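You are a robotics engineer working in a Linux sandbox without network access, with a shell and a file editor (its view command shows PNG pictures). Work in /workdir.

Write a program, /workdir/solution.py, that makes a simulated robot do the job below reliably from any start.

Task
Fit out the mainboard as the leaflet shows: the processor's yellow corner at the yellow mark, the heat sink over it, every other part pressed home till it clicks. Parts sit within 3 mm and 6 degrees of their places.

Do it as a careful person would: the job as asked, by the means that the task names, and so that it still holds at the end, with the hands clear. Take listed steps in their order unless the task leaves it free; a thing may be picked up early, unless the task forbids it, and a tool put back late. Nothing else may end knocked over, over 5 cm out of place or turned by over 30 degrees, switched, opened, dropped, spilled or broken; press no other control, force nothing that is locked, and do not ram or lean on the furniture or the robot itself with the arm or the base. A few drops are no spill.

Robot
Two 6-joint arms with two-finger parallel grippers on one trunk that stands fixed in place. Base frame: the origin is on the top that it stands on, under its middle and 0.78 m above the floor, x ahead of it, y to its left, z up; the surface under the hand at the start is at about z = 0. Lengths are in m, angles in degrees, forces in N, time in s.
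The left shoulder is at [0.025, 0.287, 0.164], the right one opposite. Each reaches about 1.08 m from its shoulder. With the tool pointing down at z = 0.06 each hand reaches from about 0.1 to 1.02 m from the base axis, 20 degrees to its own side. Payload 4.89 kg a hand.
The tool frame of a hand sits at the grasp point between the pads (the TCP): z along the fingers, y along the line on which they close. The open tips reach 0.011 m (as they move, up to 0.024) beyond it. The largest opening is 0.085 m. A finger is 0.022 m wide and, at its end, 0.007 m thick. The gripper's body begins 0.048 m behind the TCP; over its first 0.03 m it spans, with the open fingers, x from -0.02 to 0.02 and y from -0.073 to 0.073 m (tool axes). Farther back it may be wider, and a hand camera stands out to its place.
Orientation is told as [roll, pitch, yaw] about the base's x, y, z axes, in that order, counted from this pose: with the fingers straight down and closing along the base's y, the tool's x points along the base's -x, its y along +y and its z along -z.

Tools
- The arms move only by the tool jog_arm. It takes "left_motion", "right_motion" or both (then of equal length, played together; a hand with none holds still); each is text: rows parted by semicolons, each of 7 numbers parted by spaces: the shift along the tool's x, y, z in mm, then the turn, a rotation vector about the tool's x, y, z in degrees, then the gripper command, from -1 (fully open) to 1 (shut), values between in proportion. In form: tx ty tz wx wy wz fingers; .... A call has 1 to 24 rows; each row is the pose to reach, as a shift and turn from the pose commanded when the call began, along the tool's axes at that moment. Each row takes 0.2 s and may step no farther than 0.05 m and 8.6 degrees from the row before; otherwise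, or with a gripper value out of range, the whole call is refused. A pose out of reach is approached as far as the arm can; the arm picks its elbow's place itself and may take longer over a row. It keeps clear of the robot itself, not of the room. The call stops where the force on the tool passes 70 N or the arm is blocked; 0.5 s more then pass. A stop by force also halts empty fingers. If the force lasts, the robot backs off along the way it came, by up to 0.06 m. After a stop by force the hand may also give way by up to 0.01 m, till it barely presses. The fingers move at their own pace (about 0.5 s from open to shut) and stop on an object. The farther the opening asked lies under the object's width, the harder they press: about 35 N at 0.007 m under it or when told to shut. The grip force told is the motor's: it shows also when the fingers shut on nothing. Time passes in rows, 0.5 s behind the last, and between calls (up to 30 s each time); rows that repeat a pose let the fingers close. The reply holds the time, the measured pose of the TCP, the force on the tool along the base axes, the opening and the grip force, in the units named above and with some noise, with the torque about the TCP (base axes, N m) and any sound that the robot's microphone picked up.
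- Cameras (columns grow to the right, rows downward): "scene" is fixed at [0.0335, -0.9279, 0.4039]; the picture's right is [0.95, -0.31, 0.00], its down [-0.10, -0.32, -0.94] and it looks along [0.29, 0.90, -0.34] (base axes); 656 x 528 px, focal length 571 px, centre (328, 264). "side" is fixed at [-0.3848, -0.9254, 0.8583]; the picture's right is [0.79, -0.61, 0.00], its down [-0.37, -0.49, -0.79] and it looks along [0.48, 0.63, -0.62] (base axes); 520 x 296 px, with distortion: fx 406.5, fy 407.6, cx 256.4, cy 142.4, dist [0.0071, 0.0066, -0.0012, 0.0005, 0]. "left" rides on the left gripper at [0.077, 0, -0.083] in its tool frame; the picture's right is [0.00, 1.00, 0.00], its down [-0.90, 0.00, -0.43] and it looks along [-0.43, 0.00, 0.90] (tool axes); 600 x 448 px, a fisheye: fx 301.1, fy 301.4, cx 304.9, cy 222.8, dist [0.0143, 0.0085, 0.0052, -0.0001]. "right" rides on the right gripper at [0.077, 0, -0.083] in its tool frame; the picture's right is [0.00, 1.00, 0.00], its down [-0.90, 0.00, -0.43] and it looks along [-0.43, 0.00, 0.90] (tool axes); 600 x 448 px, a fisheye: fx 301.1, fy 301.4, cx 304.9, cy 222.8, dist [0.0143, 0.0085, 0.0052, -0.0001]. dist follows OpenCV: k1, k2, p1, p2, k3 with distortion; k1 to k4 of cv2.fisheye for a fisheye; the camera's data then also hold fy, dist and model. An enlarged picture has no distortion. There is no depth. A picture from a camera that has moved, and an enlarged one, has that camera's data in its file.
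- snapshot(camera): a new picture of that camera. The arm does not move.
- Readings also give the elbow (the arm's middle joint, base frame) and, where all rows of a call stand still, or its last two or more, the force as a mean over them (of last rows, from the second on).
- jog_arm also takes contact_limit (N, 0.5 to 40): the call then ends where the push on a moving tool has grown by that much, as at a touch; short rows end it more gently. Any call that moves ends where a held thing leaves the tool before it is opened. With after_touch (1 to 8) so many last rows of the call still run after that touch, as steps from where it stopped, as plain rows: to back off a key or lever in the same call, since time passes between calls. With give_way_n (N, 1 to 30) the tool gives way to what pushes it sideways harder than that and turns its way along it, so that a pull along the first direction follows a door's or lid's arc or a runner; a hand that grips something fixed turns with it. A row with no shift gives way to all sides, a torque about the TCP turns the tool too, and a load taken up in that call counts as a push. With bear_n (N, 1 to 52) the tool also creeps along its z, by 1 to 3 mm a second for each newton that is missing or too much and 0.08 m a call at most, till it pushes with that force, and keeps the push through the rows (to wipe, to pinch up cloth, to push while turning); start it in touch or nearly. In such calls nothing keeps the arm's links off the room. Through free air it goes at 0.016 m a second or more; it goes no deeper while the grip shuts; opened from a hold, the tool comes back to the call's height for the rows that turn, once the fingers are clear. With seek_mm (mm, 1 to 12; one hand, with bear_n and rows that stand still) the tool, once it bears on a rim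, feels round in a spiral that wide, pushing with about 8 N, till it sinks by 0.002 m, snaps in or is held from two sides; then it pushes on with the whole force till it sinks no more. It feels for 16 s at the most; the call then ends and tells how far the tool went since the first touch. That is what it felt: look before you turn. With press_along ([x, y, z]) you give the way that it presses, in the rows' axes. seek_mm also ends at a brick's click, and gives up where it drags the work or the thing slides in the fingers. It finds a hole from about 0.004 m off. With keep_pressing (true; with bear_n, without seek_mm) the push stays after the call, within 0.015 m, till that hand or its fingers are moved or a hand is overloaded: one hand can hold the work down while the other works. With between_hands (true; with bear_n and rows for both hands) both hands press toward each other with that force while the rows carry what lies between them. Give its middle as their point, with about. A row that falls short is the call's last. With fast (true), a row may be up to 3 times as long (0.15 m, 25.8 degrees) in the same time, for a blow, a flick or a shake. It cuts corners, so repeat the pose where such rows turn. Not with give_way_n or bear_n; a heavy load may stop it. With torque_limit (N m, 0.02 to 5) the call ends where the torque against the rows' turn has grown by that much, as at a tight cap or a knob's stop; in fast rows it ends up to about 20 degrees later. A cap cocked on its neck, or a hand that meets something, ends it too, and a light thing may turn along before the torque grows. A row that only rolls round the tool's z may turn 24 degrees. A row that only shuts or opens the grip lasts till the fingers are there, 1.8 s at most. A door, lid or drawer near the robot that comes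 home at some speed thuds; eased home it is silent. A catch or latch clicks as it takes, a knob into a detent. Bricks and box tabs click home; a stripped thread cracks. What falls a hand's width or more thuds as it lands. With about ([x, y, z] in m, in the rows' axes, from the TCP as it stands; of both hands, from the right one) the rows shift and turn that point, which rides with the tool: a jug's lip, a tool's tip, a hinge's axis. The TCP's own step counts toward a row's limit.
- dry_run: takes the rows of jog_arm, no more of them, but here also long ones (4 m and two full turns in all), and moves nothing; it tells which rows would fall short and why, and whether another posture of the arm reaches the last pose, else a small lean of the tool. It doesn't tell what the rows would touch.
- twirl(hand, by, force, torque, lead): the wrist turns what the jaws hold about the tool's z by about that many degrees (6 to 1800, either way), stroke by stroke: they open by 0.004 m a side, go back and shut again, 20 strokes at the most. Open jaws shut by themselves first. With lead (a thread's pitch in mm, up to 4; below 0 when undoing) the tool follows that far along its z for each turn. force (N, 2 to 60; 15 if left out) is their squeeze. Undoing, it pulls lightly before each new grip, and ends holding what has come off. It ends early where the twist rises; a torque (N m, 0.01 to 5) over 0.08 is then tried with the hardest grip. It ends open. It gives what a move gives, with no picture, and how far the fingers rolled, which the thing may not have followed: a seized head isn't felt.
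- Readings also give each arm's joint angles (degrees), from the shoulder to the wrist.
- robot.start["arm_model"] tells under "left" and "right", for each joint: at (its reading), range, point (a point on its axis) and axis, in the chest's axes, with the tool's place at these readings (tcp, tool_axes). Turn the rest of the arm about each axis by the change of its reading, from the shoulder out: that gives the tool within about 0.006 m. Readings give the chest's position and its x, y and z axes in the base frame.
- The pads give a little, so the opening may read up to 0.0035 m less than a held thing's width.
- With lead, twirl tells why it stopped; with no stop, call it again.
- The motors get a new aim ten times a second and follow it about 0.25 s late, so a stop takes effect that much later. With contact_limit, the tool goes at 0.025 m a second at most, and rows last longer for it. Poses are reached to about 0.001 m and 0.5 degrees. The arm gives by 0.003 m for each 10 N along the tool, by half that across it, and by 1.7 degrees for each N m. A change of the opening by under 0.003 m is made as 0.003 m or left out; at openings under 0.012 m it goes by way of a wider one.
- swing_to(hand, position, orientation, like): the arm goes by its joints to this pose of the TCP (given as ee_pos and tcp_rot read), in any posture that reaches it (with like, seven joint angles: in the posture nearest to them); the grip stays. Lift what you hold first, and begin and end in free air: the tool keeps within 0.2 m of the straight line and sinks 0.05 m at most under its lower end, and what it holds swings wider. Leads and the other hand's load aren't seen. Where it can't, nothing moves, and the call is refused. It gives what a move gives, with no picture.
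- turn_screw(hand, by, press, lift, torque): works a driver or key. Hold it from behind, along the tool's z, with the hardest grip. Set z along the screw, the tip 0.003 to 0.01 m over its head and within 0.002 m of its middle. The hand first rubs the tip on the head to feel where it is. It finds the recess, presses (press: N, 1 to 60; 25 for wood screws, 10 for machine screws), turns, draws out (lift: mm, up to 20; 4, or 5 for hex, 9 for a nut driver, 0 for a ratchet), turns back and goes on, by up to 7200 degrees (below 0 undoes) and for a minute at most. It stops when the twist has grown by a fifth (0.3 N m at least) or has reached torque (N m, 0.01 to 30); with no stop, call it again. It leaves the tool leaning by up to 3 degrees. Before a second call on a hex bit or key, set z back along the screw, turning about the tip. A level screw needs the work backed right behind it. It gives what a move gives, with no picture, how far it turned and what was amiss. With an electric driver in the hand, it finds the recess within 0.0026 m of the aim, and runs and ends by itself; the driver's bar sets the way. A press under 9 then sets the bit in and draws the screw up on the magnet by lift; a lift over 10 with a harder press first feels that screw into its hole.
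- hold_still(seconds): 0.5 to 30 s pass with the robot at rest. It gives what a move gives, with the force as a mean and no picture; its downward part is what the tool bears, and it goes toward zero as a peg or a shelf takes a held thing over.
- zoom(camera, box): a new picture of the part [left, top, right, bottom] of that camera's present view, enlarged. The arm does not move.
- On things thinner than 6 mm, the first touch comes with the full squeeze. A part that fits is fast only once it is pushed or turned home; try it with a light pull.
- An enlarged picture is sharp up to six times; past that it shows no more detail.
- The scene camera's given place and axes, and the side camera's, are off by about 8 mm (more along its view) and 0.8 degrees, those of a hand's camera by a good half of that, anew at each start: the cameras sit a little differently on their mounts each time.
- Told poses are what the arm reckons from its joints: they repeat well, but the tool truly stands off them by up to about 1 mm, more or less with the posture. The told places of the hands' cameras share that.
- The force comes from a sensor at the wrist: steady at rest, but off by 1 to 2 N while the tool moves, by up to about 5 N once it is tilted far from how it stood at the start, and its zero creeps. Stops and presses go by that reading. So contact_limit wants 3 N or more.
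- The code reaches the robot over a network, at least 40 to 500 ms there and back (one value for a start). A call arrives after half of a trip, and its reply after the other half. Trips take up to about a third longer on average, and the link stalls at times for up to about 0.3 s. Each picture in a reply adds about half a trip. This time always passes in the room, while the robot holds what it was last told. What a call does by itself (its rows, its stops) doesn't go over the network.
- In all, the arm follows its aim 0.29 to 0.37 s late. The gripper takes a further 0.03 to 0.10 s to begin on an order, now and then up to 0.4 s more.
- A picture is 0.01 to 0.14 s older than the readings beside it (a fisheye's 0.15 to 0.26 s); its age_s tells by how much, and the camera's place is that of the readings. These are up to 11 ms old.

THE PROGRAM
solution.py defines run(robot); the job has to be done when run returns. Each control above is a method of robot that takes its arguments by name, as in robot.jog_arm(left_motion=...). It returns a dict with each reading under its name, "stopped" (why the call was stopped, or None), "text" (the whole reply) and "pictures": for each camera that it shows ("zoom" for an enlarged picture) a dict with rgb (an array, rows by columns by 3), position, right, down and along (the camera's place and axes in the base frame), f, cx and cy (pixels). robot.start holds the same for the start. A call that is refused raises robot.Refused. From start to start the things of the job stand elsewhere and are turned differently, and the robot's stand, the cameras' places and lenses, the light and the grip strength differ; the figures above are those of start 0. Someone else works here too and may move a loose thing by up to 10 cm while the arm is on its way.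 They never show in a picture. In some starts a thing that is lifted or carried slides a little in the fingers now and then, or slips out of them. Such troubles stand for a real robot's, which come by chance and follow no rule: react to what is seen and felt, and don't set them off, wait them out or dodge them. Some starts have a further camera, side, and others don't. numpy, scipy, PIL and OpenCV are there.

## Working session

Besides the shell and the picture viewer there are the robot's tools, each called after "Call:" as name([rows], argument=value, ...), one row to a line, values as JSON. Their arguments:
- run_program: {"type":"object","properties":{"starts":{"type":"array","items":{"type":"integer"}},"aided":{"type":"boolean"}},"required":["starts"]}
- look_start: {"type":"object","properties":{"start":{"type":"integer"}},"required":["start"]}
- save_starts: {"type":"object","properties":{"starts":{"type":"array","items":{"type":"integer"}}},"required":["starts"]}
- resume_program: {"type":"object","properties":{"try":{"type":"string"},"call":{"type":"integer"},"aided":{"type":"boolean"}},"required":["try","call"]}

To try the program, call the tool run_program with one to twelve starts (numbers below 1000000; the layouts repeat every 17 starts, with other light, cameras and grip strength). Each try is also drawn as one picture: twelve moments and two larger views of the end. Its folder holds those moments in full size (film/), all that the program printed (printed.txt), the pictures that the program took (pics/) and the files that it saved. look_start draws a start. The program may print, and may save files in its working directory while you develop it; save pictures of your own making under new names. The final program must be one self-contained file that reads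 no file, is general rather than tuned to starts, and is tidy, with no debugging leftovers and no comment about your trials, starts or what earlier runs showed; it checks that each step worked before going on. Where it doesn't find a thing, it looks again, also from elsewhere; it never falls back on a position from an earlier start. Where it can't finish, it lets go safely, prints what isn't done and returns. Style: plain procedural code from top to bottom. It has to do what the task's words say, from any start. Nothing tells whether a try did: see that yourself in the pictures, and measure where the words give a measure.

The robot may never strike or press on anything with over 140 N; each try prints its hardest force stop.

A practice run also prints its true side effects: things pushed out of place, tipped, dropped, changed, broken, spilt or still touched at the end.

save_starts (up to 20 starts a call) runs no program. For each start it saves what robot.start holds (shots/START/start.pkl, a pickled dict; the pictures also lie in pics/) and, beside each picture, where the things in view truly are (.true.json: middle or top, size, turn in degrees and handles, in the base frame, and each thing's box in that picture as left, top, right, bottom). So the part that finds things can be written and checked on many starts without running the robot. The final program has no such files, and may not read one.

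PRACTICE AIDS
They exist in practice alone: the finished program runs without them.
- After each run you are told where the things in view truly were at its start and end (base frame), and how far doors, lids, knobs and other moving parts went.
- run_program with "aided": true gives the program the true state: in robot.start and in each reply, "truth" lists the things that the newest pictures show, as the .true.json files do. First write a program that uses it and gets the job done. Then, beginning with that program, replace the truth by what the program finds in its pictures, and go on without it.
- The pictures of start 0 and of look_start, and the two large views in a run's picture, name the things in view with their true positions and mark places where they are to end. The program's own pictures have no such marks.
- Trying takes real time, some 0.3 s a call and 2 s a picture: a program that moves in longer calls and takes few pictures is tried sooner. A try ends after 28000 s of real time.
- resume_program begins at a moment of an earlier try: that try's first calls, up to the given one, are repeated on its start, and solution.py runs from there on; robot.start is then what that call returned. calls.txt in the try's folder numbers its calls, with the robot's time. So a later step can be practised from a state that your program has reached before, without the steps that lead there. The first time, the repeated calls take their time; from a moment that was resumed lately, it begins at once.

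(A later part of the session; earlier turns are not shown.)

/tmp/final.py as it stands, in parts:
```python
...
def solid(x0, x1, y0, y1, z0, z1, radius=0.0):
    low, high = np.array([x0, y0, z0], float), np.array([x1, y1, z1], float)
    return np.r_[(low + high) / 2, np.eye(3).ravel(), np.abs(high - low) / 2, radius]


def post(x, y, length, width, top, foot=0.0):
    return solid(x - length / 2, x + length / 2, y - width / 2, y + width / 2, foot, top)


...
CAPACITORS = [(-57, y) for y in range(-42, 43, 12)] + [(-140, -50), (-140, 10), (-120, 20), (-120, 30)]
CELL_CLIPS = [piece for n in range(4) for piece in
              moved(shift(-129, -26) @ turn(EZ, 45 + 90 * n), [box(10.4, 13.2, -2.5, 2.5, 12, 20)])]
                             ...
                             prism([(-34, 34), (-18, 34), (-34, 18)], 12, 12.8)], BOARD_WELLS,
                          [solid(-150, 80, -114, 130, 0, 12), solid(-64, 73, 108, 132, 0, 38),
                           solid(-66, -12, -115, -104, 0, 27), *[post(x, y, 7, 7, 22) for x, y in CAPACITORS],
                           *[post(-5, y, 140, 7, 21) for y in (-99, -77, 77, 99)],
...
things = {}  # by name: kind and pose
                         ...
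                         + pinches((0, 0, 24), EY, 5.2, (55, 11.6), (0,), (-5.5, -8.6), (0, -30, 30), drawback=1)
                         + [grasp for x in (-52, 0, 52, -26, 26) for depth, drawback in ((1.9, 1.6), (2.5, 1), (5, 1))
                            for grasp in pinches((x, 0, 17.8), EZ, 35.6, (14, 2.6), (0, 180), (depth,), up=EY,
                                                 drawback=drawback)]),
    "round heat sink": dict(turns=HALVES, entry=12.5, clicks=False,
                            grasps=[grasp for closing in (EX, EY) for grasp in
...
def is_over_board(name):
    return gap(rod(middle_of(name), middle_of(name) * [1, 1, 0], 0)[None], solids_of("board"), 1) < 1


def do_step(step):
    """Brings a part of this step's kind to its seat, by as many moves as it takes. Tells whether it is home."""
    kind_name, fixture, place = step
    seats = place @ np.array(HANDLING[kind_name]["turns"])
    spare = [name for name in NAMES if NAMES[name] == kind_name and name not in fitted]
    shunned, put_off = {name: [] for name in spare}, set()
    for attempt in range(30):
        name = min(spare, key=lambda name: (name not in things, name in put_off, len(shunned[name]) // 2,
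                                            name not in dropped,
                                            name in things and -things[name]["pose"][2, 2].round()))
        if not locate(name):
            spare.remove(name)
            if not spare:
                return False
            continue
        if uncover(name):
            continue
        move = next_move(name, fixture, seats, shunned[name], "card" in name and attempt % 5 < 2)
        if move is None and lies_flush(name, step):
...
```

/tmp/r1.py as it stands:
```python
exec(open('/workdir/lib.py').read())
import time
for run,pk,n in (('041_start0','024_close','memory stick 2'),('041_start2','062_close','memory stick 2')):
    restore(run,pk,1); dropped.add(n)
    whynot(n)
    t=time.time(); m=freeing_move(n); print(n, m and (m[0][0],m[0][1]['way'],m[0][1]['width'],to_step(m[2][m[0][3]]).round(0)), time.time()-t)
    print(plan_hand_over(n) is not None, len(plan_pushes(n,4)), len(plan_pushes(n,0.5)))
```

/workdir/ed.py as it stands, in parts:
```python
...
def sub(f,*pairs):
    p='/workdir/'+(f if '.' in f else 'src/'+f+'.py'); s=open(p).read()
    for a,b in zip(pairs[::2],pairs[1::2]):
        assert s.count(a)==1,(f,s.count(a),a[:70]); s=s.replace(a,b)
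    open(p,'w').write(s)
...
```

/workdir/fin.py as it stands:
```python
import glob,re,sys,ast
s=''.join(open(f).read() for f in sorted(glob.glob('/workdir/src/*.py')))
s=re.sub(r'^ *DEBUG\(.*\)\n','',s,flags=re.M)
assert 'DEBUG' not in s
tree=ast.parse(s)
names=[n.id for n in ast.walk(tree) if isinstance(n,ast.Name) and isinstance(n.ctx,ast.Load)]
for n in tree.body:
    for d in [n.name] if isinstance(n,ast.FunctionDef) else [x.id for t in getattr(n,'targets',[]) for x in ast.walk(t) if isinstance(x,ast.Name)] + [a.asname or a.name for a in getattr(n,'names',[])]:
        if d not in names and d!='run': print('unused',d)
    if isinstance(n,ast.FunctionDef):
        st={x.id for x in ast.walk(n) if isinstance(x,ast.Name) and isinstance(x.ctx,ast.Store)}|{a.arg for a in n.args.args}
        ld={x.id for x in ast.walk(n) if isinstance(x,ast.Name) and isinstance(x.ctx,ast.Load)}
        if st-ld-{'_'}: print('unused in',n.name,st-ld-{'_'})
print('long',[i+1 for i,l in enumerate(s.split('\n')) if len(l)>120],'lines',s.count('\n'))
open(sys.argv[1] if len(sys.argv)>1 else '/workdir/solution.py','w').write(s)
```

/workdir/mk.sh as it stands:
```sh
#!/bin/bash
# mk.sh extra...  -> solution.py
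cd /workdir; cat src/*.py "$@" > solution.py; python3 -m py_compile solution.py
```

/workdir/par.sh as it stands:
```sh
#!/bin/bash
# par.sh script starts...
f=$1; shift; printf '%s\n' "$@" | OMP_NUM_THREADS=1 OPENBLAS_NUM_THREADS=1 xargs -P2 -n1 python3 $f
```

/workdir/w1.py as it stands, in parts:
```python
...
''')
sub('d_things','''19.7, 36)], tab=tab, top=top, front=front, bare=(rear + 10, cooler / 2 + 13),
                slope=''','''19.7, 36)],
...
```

```bash
cd /workdir && python3 - <<'E'
from ed import *
sub('d_things','''[solid(-150, 80, -114, 130, 0, 12), solid(-64, 73, 108, 132, 0, 38),
''','''[solid(-150, 80, -114, 130, 0, 12), *[post(x, 120, size, 21, top) for x, size, top in PORTS],
''','CELL_CLIPS = [piece','PORTS = [(-53, 17, 30), (-29, 17, 30), (-2, 31, 26.5), (32, 17, 33), (58, 21, 30)]\nCELL_CLIPS = [piece')
sub('g_plan','''+ [grasp for x in (-52, 0, 52, -26, 26) for depth, drawback in ((1.9, 1.6), (2.5, 1), (5, 1))
''','''+ [grasp for x in range(-52, 53, 13) for depth, drawback in ((1.9, 1.6), (2.5, 1), (5, 1))
''','''                                                 drawback=drawback)]),
    "round''','''                                                 drawback=drawback + 0.1 * (0 < abs(x) < 52))]),
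    "round''')
sub('j_job','''        name = min(spare, key=lambda name: (name not in things, name in put_off, len(shunned[name]) // 2,
                                            name not in dropped,
                                            name in things and -things[name]["pose"][2, 2].round()))
''','''        name = min(spare, key=lambda name: rank(name, name in put_off, len(shunned[name])))
''','''def do_step(step):''','''def rank(name, put_off, failures):
    """Of like parts, the one with the lowest rank is tried next. One that has fallen on the board isn't left there."""
    if name not in things:
        return (2,)
    patience = 8 if name in dropped and is_over_board(name) else 2
    return put_off, failures // patience, name not in dropped, -things[name]["pose"][2, 2].round()


def do_step(step):''')
E
python3 fin.py /tmp/final.py; python3 /tmp/r1.py; grep -n "IO\|108\|132" drop.py ph.py mock.py | head
```

```text
long [] lines 2576
memory stick 2 [346. -26.  29.] up [ 0.14  0.97 -0.19] z [-0.17 -0.97 -0.19] lowest 13.6 {'board': -0.9, 'memory stick 1': 7.1}
    right [(-1.3, 20, (2, 0, 0), 0), (-1.3, 20, (2, 0, 1), 0), (-1.3, 20, (2, 0, 1), 0)] ways ok []
    left [(-1.3, 20, (2, 0, 0), 0), (-1.3, 20, (2, 0, 1), 0), (-1.3, 20, (2, 0, 1), 0)] ways ok []
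memory stick 2 None 3.21490740776062
False 0 0
memory stick 2 [366. 102.  30.] up [ 0.   -0.96  0.28] z [0.06 0.96 0.28] lowest 24.3 {'board': -1.9}
    right [(-0.2, 20, (2, 180, 0), 0), (-0.2, 20, (2, 180, 1), 0), (-0.2, 20, (2, 180, 0), 0)] ways ok []
    left [(-0.2, 20, (2, 180, 0), 0), (-0.2, 20, (2, 180, 1), 0), (-0.2, 20, (2, 180, 0), 0)] ways ok []
memory stick 2 None 2.6554269790649414
True 0 396
```

```bash
cd /workdir && ./par.sh t10.py 3 5 2>&1 | cut -c1-200; ./mk.sh dbg.py; mkdir -p bak/c16b; cp src/*.py bak/c16b
```

```text
All parts are fitted.
5 calls 396 pics 183 clock 858 cpu 41 regulator1>None(r-45) chipset>None(r-45) beeper>tray(r-30) pin1>tray(r-60) pin2>tray(l-60) pin3>tray(r-60) pin4>None(r-90) pin4>tray(r-60) yellowcard>None(l90) ye
All parts are fitted.
3 calls 504 pics 223 clock 1087 cpu 55 regulator1>None(l-60) beeper>None(r-135) beeper>tray(l-45) pin1>tray(r-60) pin2>tray(r-60) pin3>tray(r-60) pin4>tray(r-60) yellowcard>None(l110) yellowcard>boar(
```

Call:
run_program(starts=[120,121,122,123,124,125,126,127,128,129], aided=true)

```text
start 120: the program ran to its end; ended at 2020 s after 1304 calls; force stops 0; side effects: none; picture: runs/042_start120/film.png
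truly, at the start (base frame, m): processor middle [0.28, -0.222, 0.017], turned -90.0 degrees; round heat sink middle [0.48, -0.25, 0.018], turned -84.0 degrees; chipset heat sink middle [0.149, -0.237, 0.009], turned 21.0 degrees; regulator heat sink middle [0.378, -0.187, 0.014], turned -28.0 degrees; regulator heat sink middle [0.361, -0.356, 0.015], turned -135.0 degrees; coin cell middle [0.28, -0.28, 0.017], turned -90.0 degrees; beeper middle [0.214, -0.201, 0.007], turned 176.0 degrees; red memory stick middle [0.333, 0.284, 0.026], turned -94.0 degrees; red memory stick middle [0.331, 0.257, 0.026], turned -94.0 degrees; red memory stick middle [0.329, 0.23, 0.026], turned -94.0 degrees; red memory stick middle [0.327, 0.203, 0.026], turned -94.0 degrees; push pin middle [0.53, -0.039, 0.007], turned 118.0 degrees; push pin middle [0.531, 0.076, 0.007], turned -17.0 degrees; push pin middle [0.197, -0.07, 0.007], turned -100.0 degrees; push pin middle [0.374, -0.466, 0.007], turned 137.0 degrees; processor fan middle [0.554, -0.406, 0.008], turned 171.0 degrees
truly, at the end (base frame, m): processor middle [0.396, 0.0, 0.019], turned -90.0 degrees; round heat sink middle [0.396, 0.001, 0.039], turned -90.0 degrees; chipset heat sink middle [0.28, -0.08, 0.023], turned 90.0 degrees; regulator heat sink middle [0.46, 0.026, 0.026], turned -90.0 degrees; regulator heat sink middle [0.46, -0.026, 0.026], turned -90.0 degrees; coin cell middle [0.266, -0.026, 0.019], turned -91.0 degrees; beeper middle [0.304, -0.046, 0.022], turned 133.0 degrees; red memory stick middle [0.39, -0.088, 0.032], turned -90.0 degrees; red memory stick middle [0.39, 0.088, 0.032], turned -90.0 degrees; red memory stick middle [0.39, 0.066, 0.032], turned -90.0 degrees; red memory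 stick middle [0.39, -0.065, 0.032], turned -90.0 degrees; push pin middle [0.435, -0.04, 0.032], turned 140.0 degrees; push pin middle [0.355, 0.04, 0.032], turned 153.0 degrees; push pin middle [0.355, -0.04, 0.032], turned -44.0 degrees; push pin middle [0.435, 0.04, 0.032], turned 109.0 degrees; processor fan middle [0.396, 0.001, 0.059], turned -180.0 degrees
All parts are fitted.

start 121: the program ran to its end; ended at 1633 s after 1245 calls; force stops 0; side effects: none; picture: runs/042_start121/film.png
truly, at the start (base frame, m): processor middle [0.28, -0.222, 0.017], turned -90.0 degrees; round heat sink middle [0.485, -0.245, 0.018], turned -90.0 degrees; chipset heat sink middle [0.28, -0.35, 0.017], turned -90.0 degrees; regulator heat sink middle [0.341, -0.176, 0.012], turned -65.0 degrees; regulator heat sink middle [0.423, -0.326, 0.011], turned -163.0 degrees; coin cell middle [0.28, -0.28, 0.017], turned -90.0 degrees; beeper middle [0.528, -0.127, 0.007], turned 13.0 degrees; red memory stick middle [0.198, 0.268, 0.026], turned -78.0 degrees; red memory stick middle [0.204, 0.242, 0.026], turned -78.0 degrees; red memory stick middle [0.21, 0.215, 0.026], turned -78.0 degrees; red memory stick middle [0.215, 0.189, 0.026], turned -78.0 degrees; push pin middle [0.335, -0.428, 0.007], turned 121.0 degrees; push pin middle [0.43, -0.277, 0.007], turned 177.0 degrees; push pin middle [0.577, -0.356, 0.007], turned 169.0 degrees; push pin middle [0.241, -0.137, 0.017], turned 0.0 degrees; processor fan middle [0.642, -0.23, 0.008], turned 23.0 degrees
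truly, at the end (base frame, m): processor middle [0.395, 0.0, 0.019], turned -90.0 degrees; round heat sink middle [0.395, 0.0, 0.039], turned -90.0 degrees; chipset heat sink middle [0.28, -0.08, 0.023], turned -90.0 degrees; regulator heat sink middle [0.46, 0.026, 0.026], turned -90.0 degrees; regulator heat sink middle [0.46, -0.026, 0.026], turned -90.0 degrees; coin cell middle [0.266, -0.026, 0.019], turned -88.0 degrees; beeper middle [0.304, -0.046, 0.022], turned 145.0 degrees; red memory stick middle [0.39, -0.066, 0.032], turned -90.0 degrees; red memory stick middle [0.39, -0.088, 0.032], turned -90.0 degrees; red memory stick middle [0.39, 0.065, 0.032], turned -90.0 degrees; red memory stick middle [0.39, 0.088, 0.032], turned -90.0 degrees; push pin middle [0.355, -0.04, 0.032], turned 120.0 degrees; push pin middle [0.355, 0.04, 0.032], turned -110.0 degrees; push pin middle [0.435, 0.04, 0.032], turned 73.0 degrees; push pin middle [0.435, -0.04, 0.032], turned 166.0 degrees; processor fan middle [0.395, 0.0, 0.059], turned 90.0 degrees
All parts are fitted.

start 122: the program ran to its end; ended at 1509 s after 1064 calls; force stops 0; side effects: none; picture: runs/042_start122/film.png
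truly, at the start (base frame, m): processor middle [0.28, -0.272, 0.017], turned -90.0 degrees; round heat sink middle [0.504, -0.301, 0.018], turned -54.0 degrees; chipset heat sink middle [0.127, -0.291, 0.009], turned 59.0 degrees; regulator heat sink middle [0.324, -0.223, 0.007], turned -1.0 degrees; regulator heat sink middle [0.331, -0.38, 0.02], turned -90.0 degrees; coin cell middle [0.28, -0.33, 0.017], turned -90.0 degrees; beeper middle [0.167, -0.374, 0.007], turned 23.0 degrees; red memory stick middle [0.233, 0.239, 0.026], turned -78.0 degrees; red memory stick middle [0.238, 0.213, 0.026], turned -78.0 degrees; red memory stick middle [0.244, 0.186, 0.026], turned -78.0 degrees; red memory stick middle [0.249, 0.16, 0.026], turned -78.0 degrees; push pin middle [0.212, -0.287, 0.007], turned 150.0 degrees; push pin middle [0.521, -0.409, 0.007], turned 104.0 degrees; push pin middle [0.446, -0.415, 0.007], turned 47.0 degrees; push pin middle [0.334, -0.275, 0.015], turned 115.0 degrees; processor fan middle [0.396, -0.514, 0.008], turned -127.0 degrees
truly, at the end (base frame, m): processor middle [0.396, -0.05, 0.019], turned -90.0 degrees; round heat sink middle [0.396, -0.05, 0.039], turned -90.0 degrees; chipset heat sink middle [0.28, -0.13, 0.023], turned 90.0 degrees; regulator heat sink middle [0.46, -0.024, 0.026], turned -90.0 degrees; regulator heat sink middle [0.46, -0.076, 0.026], turned -90.0 degrees; coin cell middle [0.266, -0.076, 0.019], turned -4.0 degrees; beeper middle [0.304, -0.096, 0.022], turned -166.0 degrees; red memory stick middle [0.39, -0.116, 0.032], turned -90.0 degrees; red memory stick middle [0.39, 0.038, 0.032], turned -90.0 degrees; red memory stick middle [0.39, 0.015, 0.032], turned -90.0 degrees; red memory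 stick middle [0.39, -0.138, 0.032], turned -90.0 degrees; push pin middle [0.355, -0.01, 0.032], turned 122.0 degrees; push pin middle [0.435, -0.01, 0.032], turned 47.0 degrees; push pin middle [0.355, -0.09, 0.032], turned 78.0 degrees; push pin middle [0.435, -0.09, 0.032], turned 131.0 degrees; processor fan middle [0.396, -0.05, 0.059], turned -90.0 degrees
All parts are fitted.

start 123: the program ran to its end; ended at 1433 s after 991 calls; force stops 0; side effects: none; picture: runs/042_start123/film.png
truly, at the start (base frame, m): processor middle [0.28, -0.222, 0.017], turned -90.0 degrees; round heat sink middle [0.471, -0.227, 0.018], turned -90.0 degrees; chipset heat sink middle [0.117, -0.258, 0.009], turned 144.0 degrees; regulator heat sink middle [0.185, -0.105, 0.007], turned -10.0 degrees; regulator heat sink middle [0.331, -0.33, 0.02], turned -90.0 degrees; coin cell middle [0.28, -0.28, 0.017], turned -90.0 degrees; beeper middle [0.465, -0.396, 0.007], turned 173.0 degrees; red memory stick middle [0.32, 0.285, 0.026], turned -88.0 degrees; red memory stick middle [0.321, 0.258, 0.026], turned -88.0 degrees; red memory stick middle [0.322, 0.231, 0.026], turned -88.0 degrees; red memory stick middle [0.323, 0.204, 0.026], turned -88.0 degrees; push pin middle [0.099, -0.061, 0.007], turned -3.0 degrees; push pin middle [0.574, -0.401, 0.007], turned -108.0 degrees; push pin middle [0.534, -0.315, 0.007], turned 145.0 degrees; push pin middle [0.513, -0.366, 0.007], turned -27.0 degrees; processor fan middle [0.33, -0.436, 0.008], turned -84.0 degrees
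truly, at the end (base frame, m): processor middle [0.395, 0.0, 0.019], turned -90.0 degrees; round heat sink middle [0.395, 0.001, 0.039], turned -90.0 degrees; chipset heat sink middle [0.28, -0.08, 0.023], turned 90.0 degrees; regulator heat sink middle [0.46, -0.026, 0.026], turned -90.0 degrees; regulator heat sink middle [0.46, 0.026, 0.026], turned -90.0 degrees; coin cell middle [0.266, -0.026, 0.019], turned -8.0 degrees; beeper middle [0.304, -0.046, 0.022], turned -8.0 degrees; red memory stick middle [0.39, 0.066, 0.032], turned -90.0 degrees; red memory stick middle [0.39, -0.065, 0.032], turned -90.0 degrees; red memory stick middle [0.39, 0.088, 0.032], turned -90.0 degrees; red memory stick middle [0.39, -0.088, 0.032], turned -90.0 degrees; push pin middle [0.355, 0.04, 0.032], turned -11.0 degrees; push pin middle [0.435, -0.04, 0.033], turned -58.0 degrees; push pin middle [0.355, -0.04, 0.032], turned 58.0 degrees; push pin middle [0.435, 0.04, 0.032], turned -87.0 degrees; processor fan middle [0.395, 0.001, 0.059], turned 0.0 degrees
All parts are fitted.

start 124: the program ran to its end; ended at 1450 s after 1081 calls; force stops 0; side effects: none; picture: runs/042_start124/film.png
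truly, at the start (base frame, m): processor middle [0.274, -0.312, 0.017], turned -90.0 degrees; round heat sink middle [0.49, -0.335, 0.018], turned -83.0 degrees; chipset heat sink middle [0.152, -0.533, 0.009], turned 150.0 degrees; regulator heat sink middle [0.324, -0.34, 0.02], turned -90.0 degrees; regulator heat sink middle [0.334, -0.404, 0.015], turned 6.0 degrees; coin cell middle [0.273, -0.37, 0.017], turned -90.0 degrees; beeper middle [0.189, -0.352, 0.007], turned -169.0 degrees; red memory stick middle [0.249, 0.164, 0.026], turned -98.0 degrees; red memory stick middle [0.246, 0.137, 0.026], turned -98.0 degrees; red memory stick middle [0.242, 0.11, 0.026], turned -98.0 degrees; red memory stick middle [0.238, 0.084, 0.026], turned -98.0 degrees; push pin middle [0.146, -0.113, 0.007], turned 68.0 degrees; push pin middle [0.258, -0.533, 0.007], turned 146.0 degrees; push pin middle [0.51, -0.478, 0.007], turned 57.0 degrees; push pin middle [0.462, -0.544, 0.007], turned 130.0 degrees; processor fan middle [0.585, -0.441, 0.008], turned -160.0 degrees
truly, at the end (base frame, m): processor middle [0.395, -0.1, 0.019], turned -90.0 degrees; round heat sink middle [0.395, -0.099, 0.039], turned -90.0 degrees; chipset heat sink middle [0.28, -0.18, 0.023], turned -90.0 degrees; regulator heat sink middle [0.46, -0.126, 0.026], turned -90.0 degrees; regulator heat sink middle [0.46, -0.074, 0.026], turned 90.0 degrees; coin cell middle [0.266, -0.126, 0.019], turned -11.0 degrees; beeper middle [0.304, -0.146, 0.022], turned 52.0 degrees; red memory stick middle [0.39, -0.012, 0.032], turned -90.0 degrees; red memory stick middle [0.39, -0.034, 0.032], turned -90.0 degrees; red memory stick middle [0.39, -0.188, 0.032], turned -90.0 degrees; red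 memory stick middle [0.39, -0.166, 0.032], turned -90.0 degrees; push pin middle [0.355, -0.14, 0.032], turned 116.0 degrees; push pin middle [0.435, -0.06, 0.032], turned -11.0 degrees; push pin middle [0.435, -0.14, 0.032], turned 89.0 degrees; push pin middle [0.355, -0.06, 0.032], turned 77.0 degrees; processor fan middle [0.395, -0.099, 0.059], turned -90.0 degrees
All parts are fitted.

start 125: the program ran to its end; ended at 1770 s after 1265 calls; force stops 0; side effects: none; picture: runs/042_start125/film.png
truly, at the start (base frame, m): processor middle [0.243, -0.289, 0.017], turned -88.0 degrees; round heat sink middle [0.55, -0.248, 0.018], turned -80.0 degrees; chipset heat sink middle [0.2, -0.405, 0.013], turned -180.0 degrees; regulator heat sink middle [0.292, -0.273, 0.015], turned -89.0 degrees; regulator heat sink middle [0.37, -0.438, 0.015], turned 54.0 degrees; coin cell middle [0.245, -0.347, 0.017], turned -88.0 degrees; beeper middle [0.199, -0.207, 0.007], turned -114.0 degrees; red memory stick middle [0.26, 0.251, 0.026], turned -87.0 degrees; red memory stick middle [0.261, 0.224, 0.026], turned -87.0 degrees; red memory stick middle [0.262, 0.197, 0.026], turned -87.0 degrees; red memory stick middle [0.263, 0.17, 0.026], turned -87.0 degrees; push pin middle [0.175, -0.292, 0.007], turned 121.0 degrees; push pin middle [0.107, -0.091, 0.007], turned -170.0 degrees; push pin middle [0.388, -0.219, 0.007], turned 148.0 degrees; push pin middle [0.483, -0.52, 0.007], turned 119.0 degrees; processor fan middle [0.427, -0.299, 0.008], turned 60.0 degrees
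truly, at the end (base frame, m): processor middle [0.345, -0.05, 0.019], turned -90.0 degrees; round heat sink middle [0.346, -0.049, 0.039], turned -90.0 degrees; chipset heat sink middle [0.23, -0.13, 0.023], turned -90.0 degrees; regulator heat sink middle [0.41, -0.024, 0.026], turned -90.0 degrees; regulator heat sink middle [0.41, -0.076, 0.026], turned 90.0 degrees; coin cell middle [0.216, -0.076, 0.019], turned 2.0 degrees; beeper middle [0.254, -0.096, 0.022], turned 76.0 degrees; red memory stick middle [0.34, -0.138, 0.032], turned -90.0 degrees; red memory stick middle [0.34, 0.016, 0.032], turned -90.0 degrees; red memory stick middle [0.34, 0.038, 0.032], turned -90.0 degrees; red memory stick middle [0.34, -0.115, 0.032], turned -90.0 degrees; push pin middle [0.305, -0.01, 0.032], turned -150.0 degrees; push pin middle [0.385, -0.01, 0.032], turned 105.0 degrees; push pin middle [0.385, -0.09, 0.032], turned 69.0 degrees; push pin middle [0.305, -0.09, 0.032], turned -138.0 degrees; processor fan middle [0.346, -0.049, 0.059], turned 90.0 degrees
All parts are fitted.

start 126: the program ran to its end; ended at 1705 s after 1097 calls; force stops 0; side effects: none; picture: runs/042_start126/film.png
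truly, at the start (base frame, m): processor middle [0.261, -0.225, 0.017], turned -92.0 degrees; round heat sink middle [0.479, -0.264, 0.018], turned -97.0 degrees; chipset heat sink middle [0.284, -0.338, 0.017], turned -149.0 degrees; regulator heat sink middle [0.311, -0.255, 0.02], turned -92.0 degrees; regulator heat sink middle [0.392, -0.327, 0.012], turned -82.0 degrees; coin cell middle [0.259, -0.283, 0.017], turned -92.0 degrees; beeper middle [0.475, -0.4, 0.007], turned -85.0 degrees; red memory stick middle [0.328, 0.293, 0.026], turned -98.0 degrees; red memory stick middle [0.324, 0.266, 0.026], turned -98.0 degrees; red memory stick middle [0.32, 0.239, 0.026], turned -98.0 degrees; red memory stick middle [0.316, 0.213, 0.026], turned -98.0 degrees; push pin middle [0.261, -0.402, 0.009], turned -93.0 degrees; push pin middle [0.439, -0.176, 0.007], turned 2.0 degrees; push pin middle [0.217, -0.436, 0.007], turned -62.0 degrees; push pin middle [0.162, -0.077, 0.007], turned -57.0 degrees; processor fan middle [0.603, -0.313, 0.008], turned 117.0 degrees
truly, at the end (base frame, m): processor middle [0.395, 0.0, 0.019], turned -90.0 degrees; round heat sink middle [0.395, 0.0, 0.039], turned -90.0 degrees; chipset heat sink middle [0.28, -0.08, 0.023], turned -89.0 degrees; regulator heat sink middle [0.46, 0.026, 0.026], turned -90.0 degrees; regulator heat sink middle [0.46, -0.026, 0.026], turned -90.0 degrees; coin cell middle [0.266, -0.026, 0.019], turned -7.0 degrees; beeper middle [0.304, -0.046, 0.022], turned -2.0 degrees; red memory stick middle [0.39, -0.066, 0.032], turned -90.0 degrees; red memory stick middle [0.39, -0.088, 0.032], turned -90.0 degrees; red memory stick middle [0.39, 0.065, 0.032], turned -90.0 degrees; red memory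 stick middle [0.39, 0.088, 0.032], turned -90.0 degrees; push pin middle [0.435, 0.04, 0.032], turned 154.0 degrees; push pin middle [0.355, -0.04, 0.032], turned -70.0 degrees; push pin middle [0.355, 0.04, 0.032], turned -6.0 degrees; push pin middle [0.435, -0.04, 0.032], turned -19.0 degrees; processor fan middle [0.395, 0.0, 0.059], turned 180.0 degrees
All parts are fitted.

start 127: the program ran to its end; ended at 1577 s after 1099 calls; force stops 0; side effects: none; picture: runs/042_start127/film.png
truly, at the start (base frame, m): processor middle [0.23, -0.222, 0.017], turned -90.0 degrees; round heat sink middle [0.431, -0.238, 0.018], turned -92.0 degrees; chipset heat sink middle [0.211, -0.394, 0.016], turned -73.0 degrees; regulator heat sink middle [0.298, -0.207, 0.015], turned -151.0 degrees; regulator heat sink middle [0.323, -0.344, 0.015], turned -7.0 degrees; coin cell middle [0.23, -0.28, 0.017], turned -90.0 degrees; beeper middle [0.234, -0.153, 0.007], turned 114.0 degrees; red memory stick middle [0.224, 0.287, 0.026], turned -115.0 degrees; red memory stick middle [0.213, 0.262, 0.026], turned -115.0 degrees; red memory stick middle [0.201, 0.238, 0.026], turned -115.0 degrees; red memory stick middle [0.19, 0.213, 0.026], turned -115.0 degrees; push pin middle [0.039, -0.207, 0.007], turned -52.0 degrees; push pin middle [0.325, -0.459, 0.007], turned 166.0 degrees; push pin middle [0.407, -0.457, 0.007], turned -143.0 degrees; push pin middle [0.481, -0.367, 0.007], turned 100.0 degrees; processor fan middle [0.548, -0.356, 0.008], turned -172.0 degrees
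truly, at the end (base frame, m): processor middle [0.345, 0.0, 0.019], turned -90.0 degrees; round heat sink middle [0.345, 0.0, 0.039], turned -90.0 degrees; chipset heat sink middle [0.23, -0.08, 0.023], turned 90.0 degrees; regulator heat sink middle [0.41, 0.026, 0.026], turned -90.0 degrees; regulator heat sink middle [0.41, -0.026, 0.026], turned -90.0 degrees; coin cell middle [0.216, -0.026, 0.019], turned 3.0 degrees; beeper middle [0.254, -0.046, 0.022], turned -163.0 degrees; red memory stick middle [0.34, -0.065, 0.032], turned -90.0 degrees; red memory stick middle [0.34, -0.088, 0.032], turned -90.0 degrees; red memory stick middle [0.34, 0.065, 0.032], turned -90.0 degrees; red memory stick middle [0.34, 0.088, 0.032], turned -90.0 degrees; push pin middle [0.385, -0.04, 0.032], turned -32.0 degrees; push pin middle [0.305, -0.04, 0.032], turned -54.0 degrees; push pin middle [0.385, 0.04, 0.032], turned -46.0 degrees; push pin middle [0.305, 0.04, 0.032], turned 72.0 degrees; processor fan middle [0.345, 0.0, 0.059], turned -90.0 degrees
All parts are fitted.

start 128: the program ran to its end; ended at 1529 s after 1025 calls; force stops 0; side effects: none; picture: runs/042_start128/film.png
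truly, at the start (base frame, m): processor middle [0.28, -0.243, 0.017], turned -87.0 degrees; round heat sink middle [0.485, -0.233, 0.018], turned -1.0 degrees; chipset heat sink middle [0.297, -0.359, 0.017], turned 173.0 degrees; regulator heat sink middle [0.376, -0.148, 0.013], turned 177.0 degrees; regulator heat sink middle [0.38, -0.255, 0.02], turned 0.0 degrees; coin cell middle [0.284, -0.301, 0.017], turned -87.0 degrees; beeper middle [0.471, -0.347, 0.007], turned 146.0 degrees; red memory stick middle [0.231, 0.252, 0.026], turned -83.0 degrees; red memory stick middle [0.234, 0.226, 0.026], turned -83.0 degrees; red memory stick middle [0.237, 0.199, 0.026], turned -83.0 degrees; red memory stick middle [0.241, 0.172, 0.026], turned -83.0 degrees; push pin middle [0.577, -0.406, 0.007], turned 132.0 degrees; push pin middle [0.189, -0.116, 0.007], turned -61.0 degrees; push pin middle [0.254, -0.203, 0.01], turned 94.0 degrees; push pin middle [0.123, -0.259, 0.007], turned 146.0 degrees; processor fan middle [0.699, -0.243, 0.008], turned 107.0 degrees
truly, at the end (base frame, m): processor middle [0.395, 0.0, 0.019], turned -90.0 degrees; round heat sink middle [0.395, -0.001, 0.039], turned 90.0 degrees; chipset heat sink middle [0.28, -0.08, 0.023], turned -90.0 degrees; regulator heat sink middle [0.46, 0.026, 0.026], turned 90.0 degrees; regulator heat sink middle [0.46, -0.026, 0.026], turned 90.0 degrees; coin cell middle [0.266, -0.026, 0.019], turned -82.0 degrees; beeper middle [0.304, -0.046, 0.022], turned 161.0 degrees; red memory stick middle [0.39, -0.088, 0.032], turned -90.0 degrees; red memory stick middle [0.39, 0.088, 0.032], turned -90.0 degrees; red memory stick middle [0.39, 0.067, 0.032], turned -90.0 degrees; red memory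 stick middle [0.39, -0.066, 0.032], turned -90.0 degrees; push pin middle [0.355, -0.04, 0.032], turned 92.0 degrees; push pin middle [0.435, 0.04, 0.032], turned -40.0 degrees; push pin middle [0.355, 0.039, 0.033], turned 74.0 degrees; push pin middle [0.435, -0.04, 0.032], turned -6.0 degrees; processor fan middle [0.395, -0.001, 0.059], turned -180.0 degrees
The robot refused a call: row 14 steps farther than a row can; nothing moved
Not done: yellow card, blue card

start 129: the program ran to its end; ended at 1575 s after 1107 calls; force stops 0; side effects: none; picture: runs/042_start129/film.png
truly, at the start (base frame, m): processor middle [0.271, -0.211, 0.017], turned -90.0 degrees; round heat sink middle [0.478, -0.197, 0.018], turned -93.0 degrees; chipset heat sink middle [0.248, -0.363, 0.017], turned 73.0 degrees; regulator heat sink middle [0.323, -0.238, 0.02], turned -90.0 degrees; regulator heat sink middle [0.247, -0.445, 0.007], turned -99.0 degrees; coin cell middle [0.272, -0.269, 0.017], turned -90.0 degrees; beeper middle [0.33, -0.197, 0.015], turned -159.0 degrees; red memory stick middle [0.257, 0.256, 0.026], turned -90.0 degrees; red memory stick middle [0.256, 0.229, 0.026], turned -90.0 degrees; red memory stick middle [0.256, 0.202, 0.026], turned -90.0 degrees; red memory stick middle [0.256, 0.175, 0.026], turned -90.0 degrees; push pin middle [0.52, -0.071, 0.007], turned -109.0 degrees; push pin middle [0.509, -0.021, 0.007], turned 170.0 degrees; push pin middle [0.579, -0.365, 0.007], turned -64.0 degrees; processor fan middle [0.471, -0.334, 0.008], turned -44.0 degrees; video adapter middle [0.604, 0.286, 0.009], turned -21.0 degrees
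truly, at the end (base frame, m): processor middle [0.395, 0.0, 0.019], turned -90.0 degrees; round heat sink middle [0.395, 0.0, 0.039], turned -90.0 degrees; chipset heat sink middle [0.28, -0.08, 0.023], turned 90.0 degrees; regulator heat sink middle [0.46, 0.026, 0.026], turned -90.0 degrees; regulator heat sink middle [0.46, -0.026, 0.026], turned -90.0 degrees; coin cell middle [0.266, -0.026, 0.019], turned -94.0 degrees; beeper middle [0.304, -0.046, 0.022], turned -9.0 degrees; red memory stick middle [0.39, -0.066, 0.032], turned -90.0 degrees; red memory stick middle [0.39, 0.088, 0.032], turned -90.0 degrees; red memory stick middle [0.39, -0.088, 0.032], turned -90.0 degrees; red memory stick middle [0.39, 0.066, 0.032], turned -90.0 degrees; push pin middle [0.355, -0.04, 0.032], turned -88.0 degrees; push pin middle [0.435, -0.04, 0.033], turned -151.0 degrees; push pin middle [0.355, 0.04, 0.032], turned -108.0 degrees; push pin middle [0.435, 0.04, 0.032], turned -98.0 degrees; processor fan middle [0.395, 0.0, 0.059], turned 0.0 degrees
All parts are fitted.
```

```bash
cd /workdir && tail -25 runs/042_start128/log.txt | cut -c1-200; tail -12 runs/042_start128/calls.txt | cut -c1-900; sed -n 140,253p src/c_arm.py; cat src/e_move.py
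```

```text
[1450] shut [443.8 451.4  28.7] F [-1.8  0.4  0.8] w 2.1  
[1452] lifted [444.4 451.9  54. ] F [-0.1  0.2 -1. ] w 2.1  
[1452] note load 2.1
[1452] 164_seat_holder moved [ 0.2  0.1 -0.   0.  -0.   0. ] score 0.22
[1457] open [444.2 451.7  29.1] F [-1.   0.2  0.2] w 11.9  
[1464] 165_close_yellowcard 2 [1.01, 1.01, 1.01] at [308.3 383.2  10.7] up [ 0.13 -0.99  0.01] x [-0.02  0.01  1.  ]
[1471] 166_close_bluecard 2 [0.91, 0.91, 0.91] at [382.2 398.6  12.6] up [-0.26  0.96 -0.  ] x [-0.  0.  1.]
[1476] 167_pre_bluecard moved [ 0.   0.1  0.1 -0.2  0.3  0.1] score 0.75
[1480] down [443.9 451.9  28.5] F [-0.4  0.6  1.2] w 16.1  
[1482] shut [443.9 451.9  28.6] F [0.  0.8 0.8] w 2.1  
[1484] lifted [444.  451.8  54.1] F [-0.9  0.6 -1.4] w 2.1  
[1484] note load 1.8
[1484] 169_seat_holder moved [ 0.3  0.1 -0.2  0.  -0.   0. ] score 0.35
[1500] 170_pre_yellowcard moved [ 0.  -0.4 -0.   0.  -0.   0.2] score 0.61
[1504] down [352.6 -90.8 157.4] F [1.4 0.  0.5] w 16.4  
[1505] shut [352.7 -90.8 157.4] F [ 1.  -0.6 -0.2] w 2.1  
[1505] note setting down None [ 493.71 -274.62   11.72]
[1508] !! jog right stopped in row 6 (right hand): the held thing left the tool; the commanded pose is now the measured one [] [ 407. -188.  190.] []
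[1508] lost [ 406.9 -187.5  190. ] F [-0.1  0.6  0.1] w 0.0 stopped in row 6 (right hand): the held thing left the tool; the commanded pose is now the measured one 
[1508]    TEXT: right joints allow a turn about the tool's z of: [130.0, -210.0] | stopped in row 6 (right hand): the held thing left the tool; the commanded pose is now the measured one
[1512] note setting down None [589.15 365.35  12.2 ]
[1517] note slid [ 0.1 -0.   0.3  0.1 -0.5 -0.3] 0.51 277
[1517] 172_hand_bluecard moved [ 0.   0.3 -0.6  0.4 -0.   0.2] score 0.67
[1521] touch [484.3 371.7  26.2] F [-0.6  1.3  2.1] w 2.4 touch [ 1.9 -0.4 -0.1  0.   0.   0.9]
[1523] open [484.1 372.3  25.3] F [-0.6  0.6  0.9] w 11.9  
1013 1508.3 s jog_arm
1014 1508.6 s dry_run
1015 1512.0 s jog_arm
1016 1512.9 s dry_run
1017 1517.3 s jog_arm
1018 1517.6 s zoom
1019 1519.3 s jog_arm
1020 1521.4 s jog_arm
1021 1522.7 s jog_arm
1022 1524.1 s jog_arm
1023 1524.5 s dry_run
1024 1528.6 s jog_arm
    return np.array(solids)


HAND_BODY = np.array([solid(-21, 21, -46, 46, -92, -48), solid(-30, 30, -34, 34, -135, -85, 10),
                      solid(-56, -35, -25, 25, -120, -82), solid(38, 92, -20, 20, -122, -84, 4)])
FOOT = np.array([rod(SHOULDER * [1, s, 0], SHOULDER * [1, s, z], radius)
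                 for s in (-1, 1) for z, radius in ((0.05, 78), (1.1, 63))])

OWN_ROOM = 10.0  # how far the robot keeps from itself, at the least

# ---------------------------------------------------------------- talking to the robot

now = dict(clicks=0)  # the robot, its newest reply, the hand at work, and how many clicks have been heard
commanded = {}  # by hand: the pose last commanded, and how many readings bear it out
opening_asked = dict(left=WIDEST, right=WIDEST)
held = dict(left=None, right=None)  # a thing's name, and its pose in the tool's frame
grip_width, grip_edges = {}, {}  # by hand: the opening on the thing held, and the edges that it showed then
link_room = np.array([[14.0], [36], [30], [22], [18]])  # how far the links keep from things, from the elbow outward
riders = {}  # by name: the pose in the tool's frame of a thing that is stuck to the one held


def tool_of(hand):
    pose = shift(*np.array(now["reply"][hand + "_ee_pos"]) * 1000)
    pose[:3, :3] = Rotation.from_euler("xyz", now["reply"][hand + "_tcp_rot"], degrees=True).as_matrix()
    return pose @ DOWN


def joints_of(hand):
    return np.delete(np.array(now["reply"][hand + "_joint angles"], float), 2)


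def opening_of(hand):
    return now["reply"][hand + "_width"] * 1000


def call(control, **arguments):
    """Uses one of the robot's controls, and counts the clicks that it hears. A pop is a click undone."""
    reply = getattr(now["robot"], control)(**arguments)
    sounds = " ".join(text for text in reply["text"].splitlines() if text.startswith("heard"))
    now["clicks"] += sounds.count("snap") - sounds.count("pop")
    return reply


def rows_text(hand, poses):
    """The rows for these poses. Their turns run on past half a circle without a jump."""
    rows, last = [], np.zeros(3)
    for pose in poses:
        step = to_step(inverse(aim_of(hand)) @ pose)
        last = min((step[3:], step[3:] - 360 * unit(step[3:])), key=lambda turned: np.linalg.norm(turned - last))
        rows.append([*step[:3], *last, np.clip(1 - 2 * opening_asked[hand] / WIDEST, -1, 1)])
    return {hand + "_motion": "; ".join(" ".join(f"{number:.3f}" for number in row) for row in rows)}


def robot_agrees(hand, poses):
    """Asks the robot whether it would follow this path to its end."""
    some = [poses[n] for n in np.unique(np.linspace(0, len(poses) - 1, 24).round().astype(int))]
    try:
        return "fall short" not in call("dry_run", **rows_text(hand, some))["text"]
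    except now["robot"].Refused:
        return True


def jog(hand, poses, opening=None, **options):
    """Leads the tool through these poses, a row each. Gives why it was stopped, or None.

    Rows count from the commanded pose. That isn't told, so it is reckoned along and drawn toward the readings.
    After a load on the arm it may be well off; a plain move that misses by a little is then made good.
    """
    if opening is not None:
        opening_asked[hand] = opening
    may_mend = not options
    while poses:
        aim, readings = commanded.get(hand, (tool_of(hand), 1))
        steps = [to_step(inverse(aim) @ pose) for pose in poses[:24]]
        steps = steps[:next((n for n, step in enumerate(steps) if np.linalg.norm(step[3:]) > 160), 24)]
        now["reply"] = call("jog_arm", **rows_text(hand, poses[:len(steps)]), **options)
        aim, poses = poses[len(steps) - 1], poses[len(steps):]
        miss = to_step(inverse(aim) @ tool_of(hand))
        if now["reply"]["stopped"] or "bear_n" in options or np.abs(miss).max() > 2:
            commanded[hand] = tool_of(hand), 1
        elif np.abs(steps).max() > 1:
            commanded[hand] = between(aim, tool_of(hand), 1 / (readings + 1)), min(readings + 1, 4)
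        missed_by = max(np.linalg.norm(miss[:3]), 2 * np.linalg.norm(miss[3:]))
        if "blocked" in (now["reply"]["stopped"] or ""):
            link_room[:] += 15
        may_mend = may_mend and np.linalg.norm(now["reply"][hand + "_wrist_force"]) < 10
        if now["reply"]["stopped"] or missed_by > (25 if may_mend else 6):
            return now["reply"]["stopped"] or "fell short"
        if missed_by > 6:
            DEBUG("note", "mending", hand, miss)
            poses, may_mend = line(tool_of(hand), aim, 15) + poses, False
    return None


def aim_of(hand):
    return commanded.get(hand, (tool_of(hand), 1))[0]


def between(start, goal, share):
    return start @ from_step(to_step(inverse(start) @ goal) * share)


def line(start, goal, stride=40.0):
    step = to_step(inverse(start) @ goal)
    count = int(max(np.linalg.norm(step[:3]) / stride, np.linalg.norm(step[3:]) / 7)) + 1
    return [between(start, goal, (n + 1) / count) for n in range(count)]


def slide(hand, goal, stride=20.0, **options):
    return jog(hand, line(aim_of(hand), goal, stride), **options)


def set_fingers(hand, opening):
    return jog(hand, [aim_of(hand)], opening)


# ---------------------------------------------------------------- getting about

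LOW_THINGS = np.array([solid(-150, 1200, -1500, 1200, -50, 30)])  # where things may lie that haven't been seen
ASIDE, BEHIND = np.array([-60, -18, 95, 77, 90]), np.array([-162, 5, 65, 70, 90])  # postures of a waiting arm


def arm_room(hand, tool, around):
    """By how much the arm keeps clear of these solids, of itself and of its joints' ends; below 0 where it doesn't."""
    q = joints_for(hand, tool)
    if q is None:
        return -99.0
    links, body = arm_at(hand, q)[1], carried(tool, HAND_BODY)
    outer = np.vstack([body, carried(tool, finger_solids(WIDEST, WIDEST)), links[4:]])
    return min(gap(body, around) - 5, gap(grown(links[2:], link_room), around), gap(body, links[3:5]) - 5,
               gap(outer, np.vstack([links[:2], FOOT])) - OWN_ROOM, 2 * np.abs(q[:, None] - JOINT_RANGE).min() - 8)


def working_end(hand):
    """The fingers and what they hold, as solids in the tool's frame."""
    fingers = finger_solids(*sorted((opening_of(hand), max(opening_of(hand), opening_asked[hand]))))
    loads = [held[hand], *riders.items()] if held[hand] else []
    return np.vstack([fingers] + [carried(pose, KINDS[things[name]["kind"]]["solids"]) for name, pose in loads])


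def sweep(hand, start, goal, straight):
    """Poses from start to goal along which the joints turn evenly: on a straight line, or round the arm's base."""
    first, last = joints_for(hand, start), joints_for(hand, goal)
    if first is None or last is None:
        return None
    base = apply(MIRROR[hand], SHOULDER)
    a, b = start[:3, 3] - base, goal[:3, 3] - base
    poses = []
    for share in np.linspace(0, 1, 61):
        pose = arm_at(hand, first + share * (last - first))[0]
        way = a + share * (b - a)
        if not straight:
            way[:2] = (pose[:3, 3] - base)[:2]
        pose[:3, 3] = base + way
        poses.append(pose)
    return poses


def paced(poses, stride):
    """Rows along this path that start and end gently."""
    steps = [to_step(inverse(a) @ b) for a, b in zip(poses, poses[1:])]
    run = np.cumsum([0] + [max(np.linalg.norm(s[:3]) / stride, np.linalg.norm(s[3:]) / 7.5) + 1e-9 for s in steps])
    whole, count = run[-1], int(run[-1]) + 1
    marks = np.linspace(0, whole, count + 1)[1:-1] if whole < 2 else np.linspace(0.5, whole - 0.5, count)
    places = np.interp(marks, run, np.arange(len(poses)))
    return [between(poses[int(n)], poses[int(n) + 1], n % 1) for n in places] + [poses[-1]]


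def path_is_clear(hand, poses, around):
    """The working end may begin and end close to things, but has to keep well clear of them on the way."""
    end = working_end(hand)
    own = np.vstack([around, LOW_THINGS])
    at_ends = [gap(carried(pose, end), own) for pose in (poses[0], poses[-1])]
    least = min(0.0, *(arm_room(hand, pose, around) - 0.5 for pose in (poses[0], poses[-1])))
    joints = [joints_for(hand, pose) for pose in poses]
    if any(q is None for q in joints) or np.abs(np.diff(joints, axis=0)).max() > 25:
        return False
    for pose, q in zip(poses, joints):
        if arm_room(hand, pose, around) < least:
            return False
        need = min(12, *(room - 0.5 + 0.3 * np.linalg.norm((pose - at)[:2, 3])
                         for room, at in zip(at_ends, (poses[0], poses[-1]))))
        if gap(carried(pose, end), np.vstack([own, arm_at(hand, q)[1][:2]])) < need:
            return False
    return True


def leg(hand, start, goal, around, before=()):
    """Rows that follow those before from one pose up, across and down to another, as low as is safe; else None."""
    for height in (0, 70, 100, 140, 190, 260, 340, 420):
        if height == 0 or height > min(start[2, 3], goal[2, 3]):
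            up, over = (shift(z=max(0, height - pose[2, 3])) @ pose for pose in (start, goal))
            for straight in (True, False):
                across = sweep(hand, up, over, straight)
                poses = [start, *line(start, up), *across[1:-1], over, *line(over, goal)] if across else None
                if poses and path_is_clear(hand, [start] + paced(poses, 15), around):
                    rows = [*before, *paced(poses, 30 if held[hand] else 45)]
                    if robot_agrees(hand, rows):
                        return rows
    return None


def route(hand, goal):
    """Rows that lead the tool to the goal, if need be by way of a posture with the arm drawn in."""
    other = arm_solids(OTHER[hand], joints_of(OTHER[hand]), working_end(OTHER[hand]))
    start, around = aim_of(hand), np.vstack([standing_about(), grown(other, OWN_ROOM)])
    if arm_room(hand, goal, around) < -3:
        return None
    rows, last = leg(hand, start, goal, around), joints_for(hand, goal)
    for swing, wrist in ((10, last[5]), (last[0], last[5]), (-30, joints_of(hand)[5]), (35, 0)):
        if rows is None:
            via = arm_at(hand, [swing, -18, 103, 85, 90, wrist])[0]
            first = leg(hand, start, via, around)
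            rows = first and leg(hand, via, goal, around, first)
    return rows


def is_across(hand, pose):
    """Whether this is well on the other arm's side."""
    return (MIRROR[hand] @ pose)[1, 3] > 200


def is_parked(hand, posture):
    return np.abs(joints_of(hand)[:5] - posture).max() < 6


def park(hand, posture):
    """Swings an arm out of the other one's way."""
    if not (held[hand] or is_parked(hand, BEHIND) or is_parked(hand, posture)):
        jog(hand, route(hand, arm_at(hand, [*posture, np.clip(joints_of(hand)[5], -90, 90)])[0]) or [])


def travel(hand, goal, onward=()):
    """Takes the tool through free air to a goal from which it can go on to these poses. Gives why not, or None."""
    if now.get("hand") != hand or is_across(hand, goal):
        park(OTHER[hand], BEHIND if is_across(hand, goal) else ASIDE)
        now["hand"] = hand
    for _ in range(2):
        rows = route(hand, goal)
        if rows and (not onward or robot_agrees(hand, [*rows, *onward])):
            return jog(hand, rows)
        if is_parked(OTHER[hand], BEHIND):
            break
        park(OTHER[hand], BEHIND)
    return "no way there"


def other_arm(hand):
    """The other arm as solids: as it stands if it holds something, else as far out of this hand's way as it gets."""
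    if held[OTHER[hand]]:
        return arm_solids(OTHER[hand], joints_of(OTHER[hand]), finger_solids(*[grip_width[OTHER[hand]]] * 2))
    return arm_at(OTHER[hand], [*BEHIND, 0])[1]


def all_round(hand, but=()):
    """All that this hand has to keep clear of."""
    return np.vstack([standing_about(but), grown(other_arm(hand), OWN_ROOM)])
```

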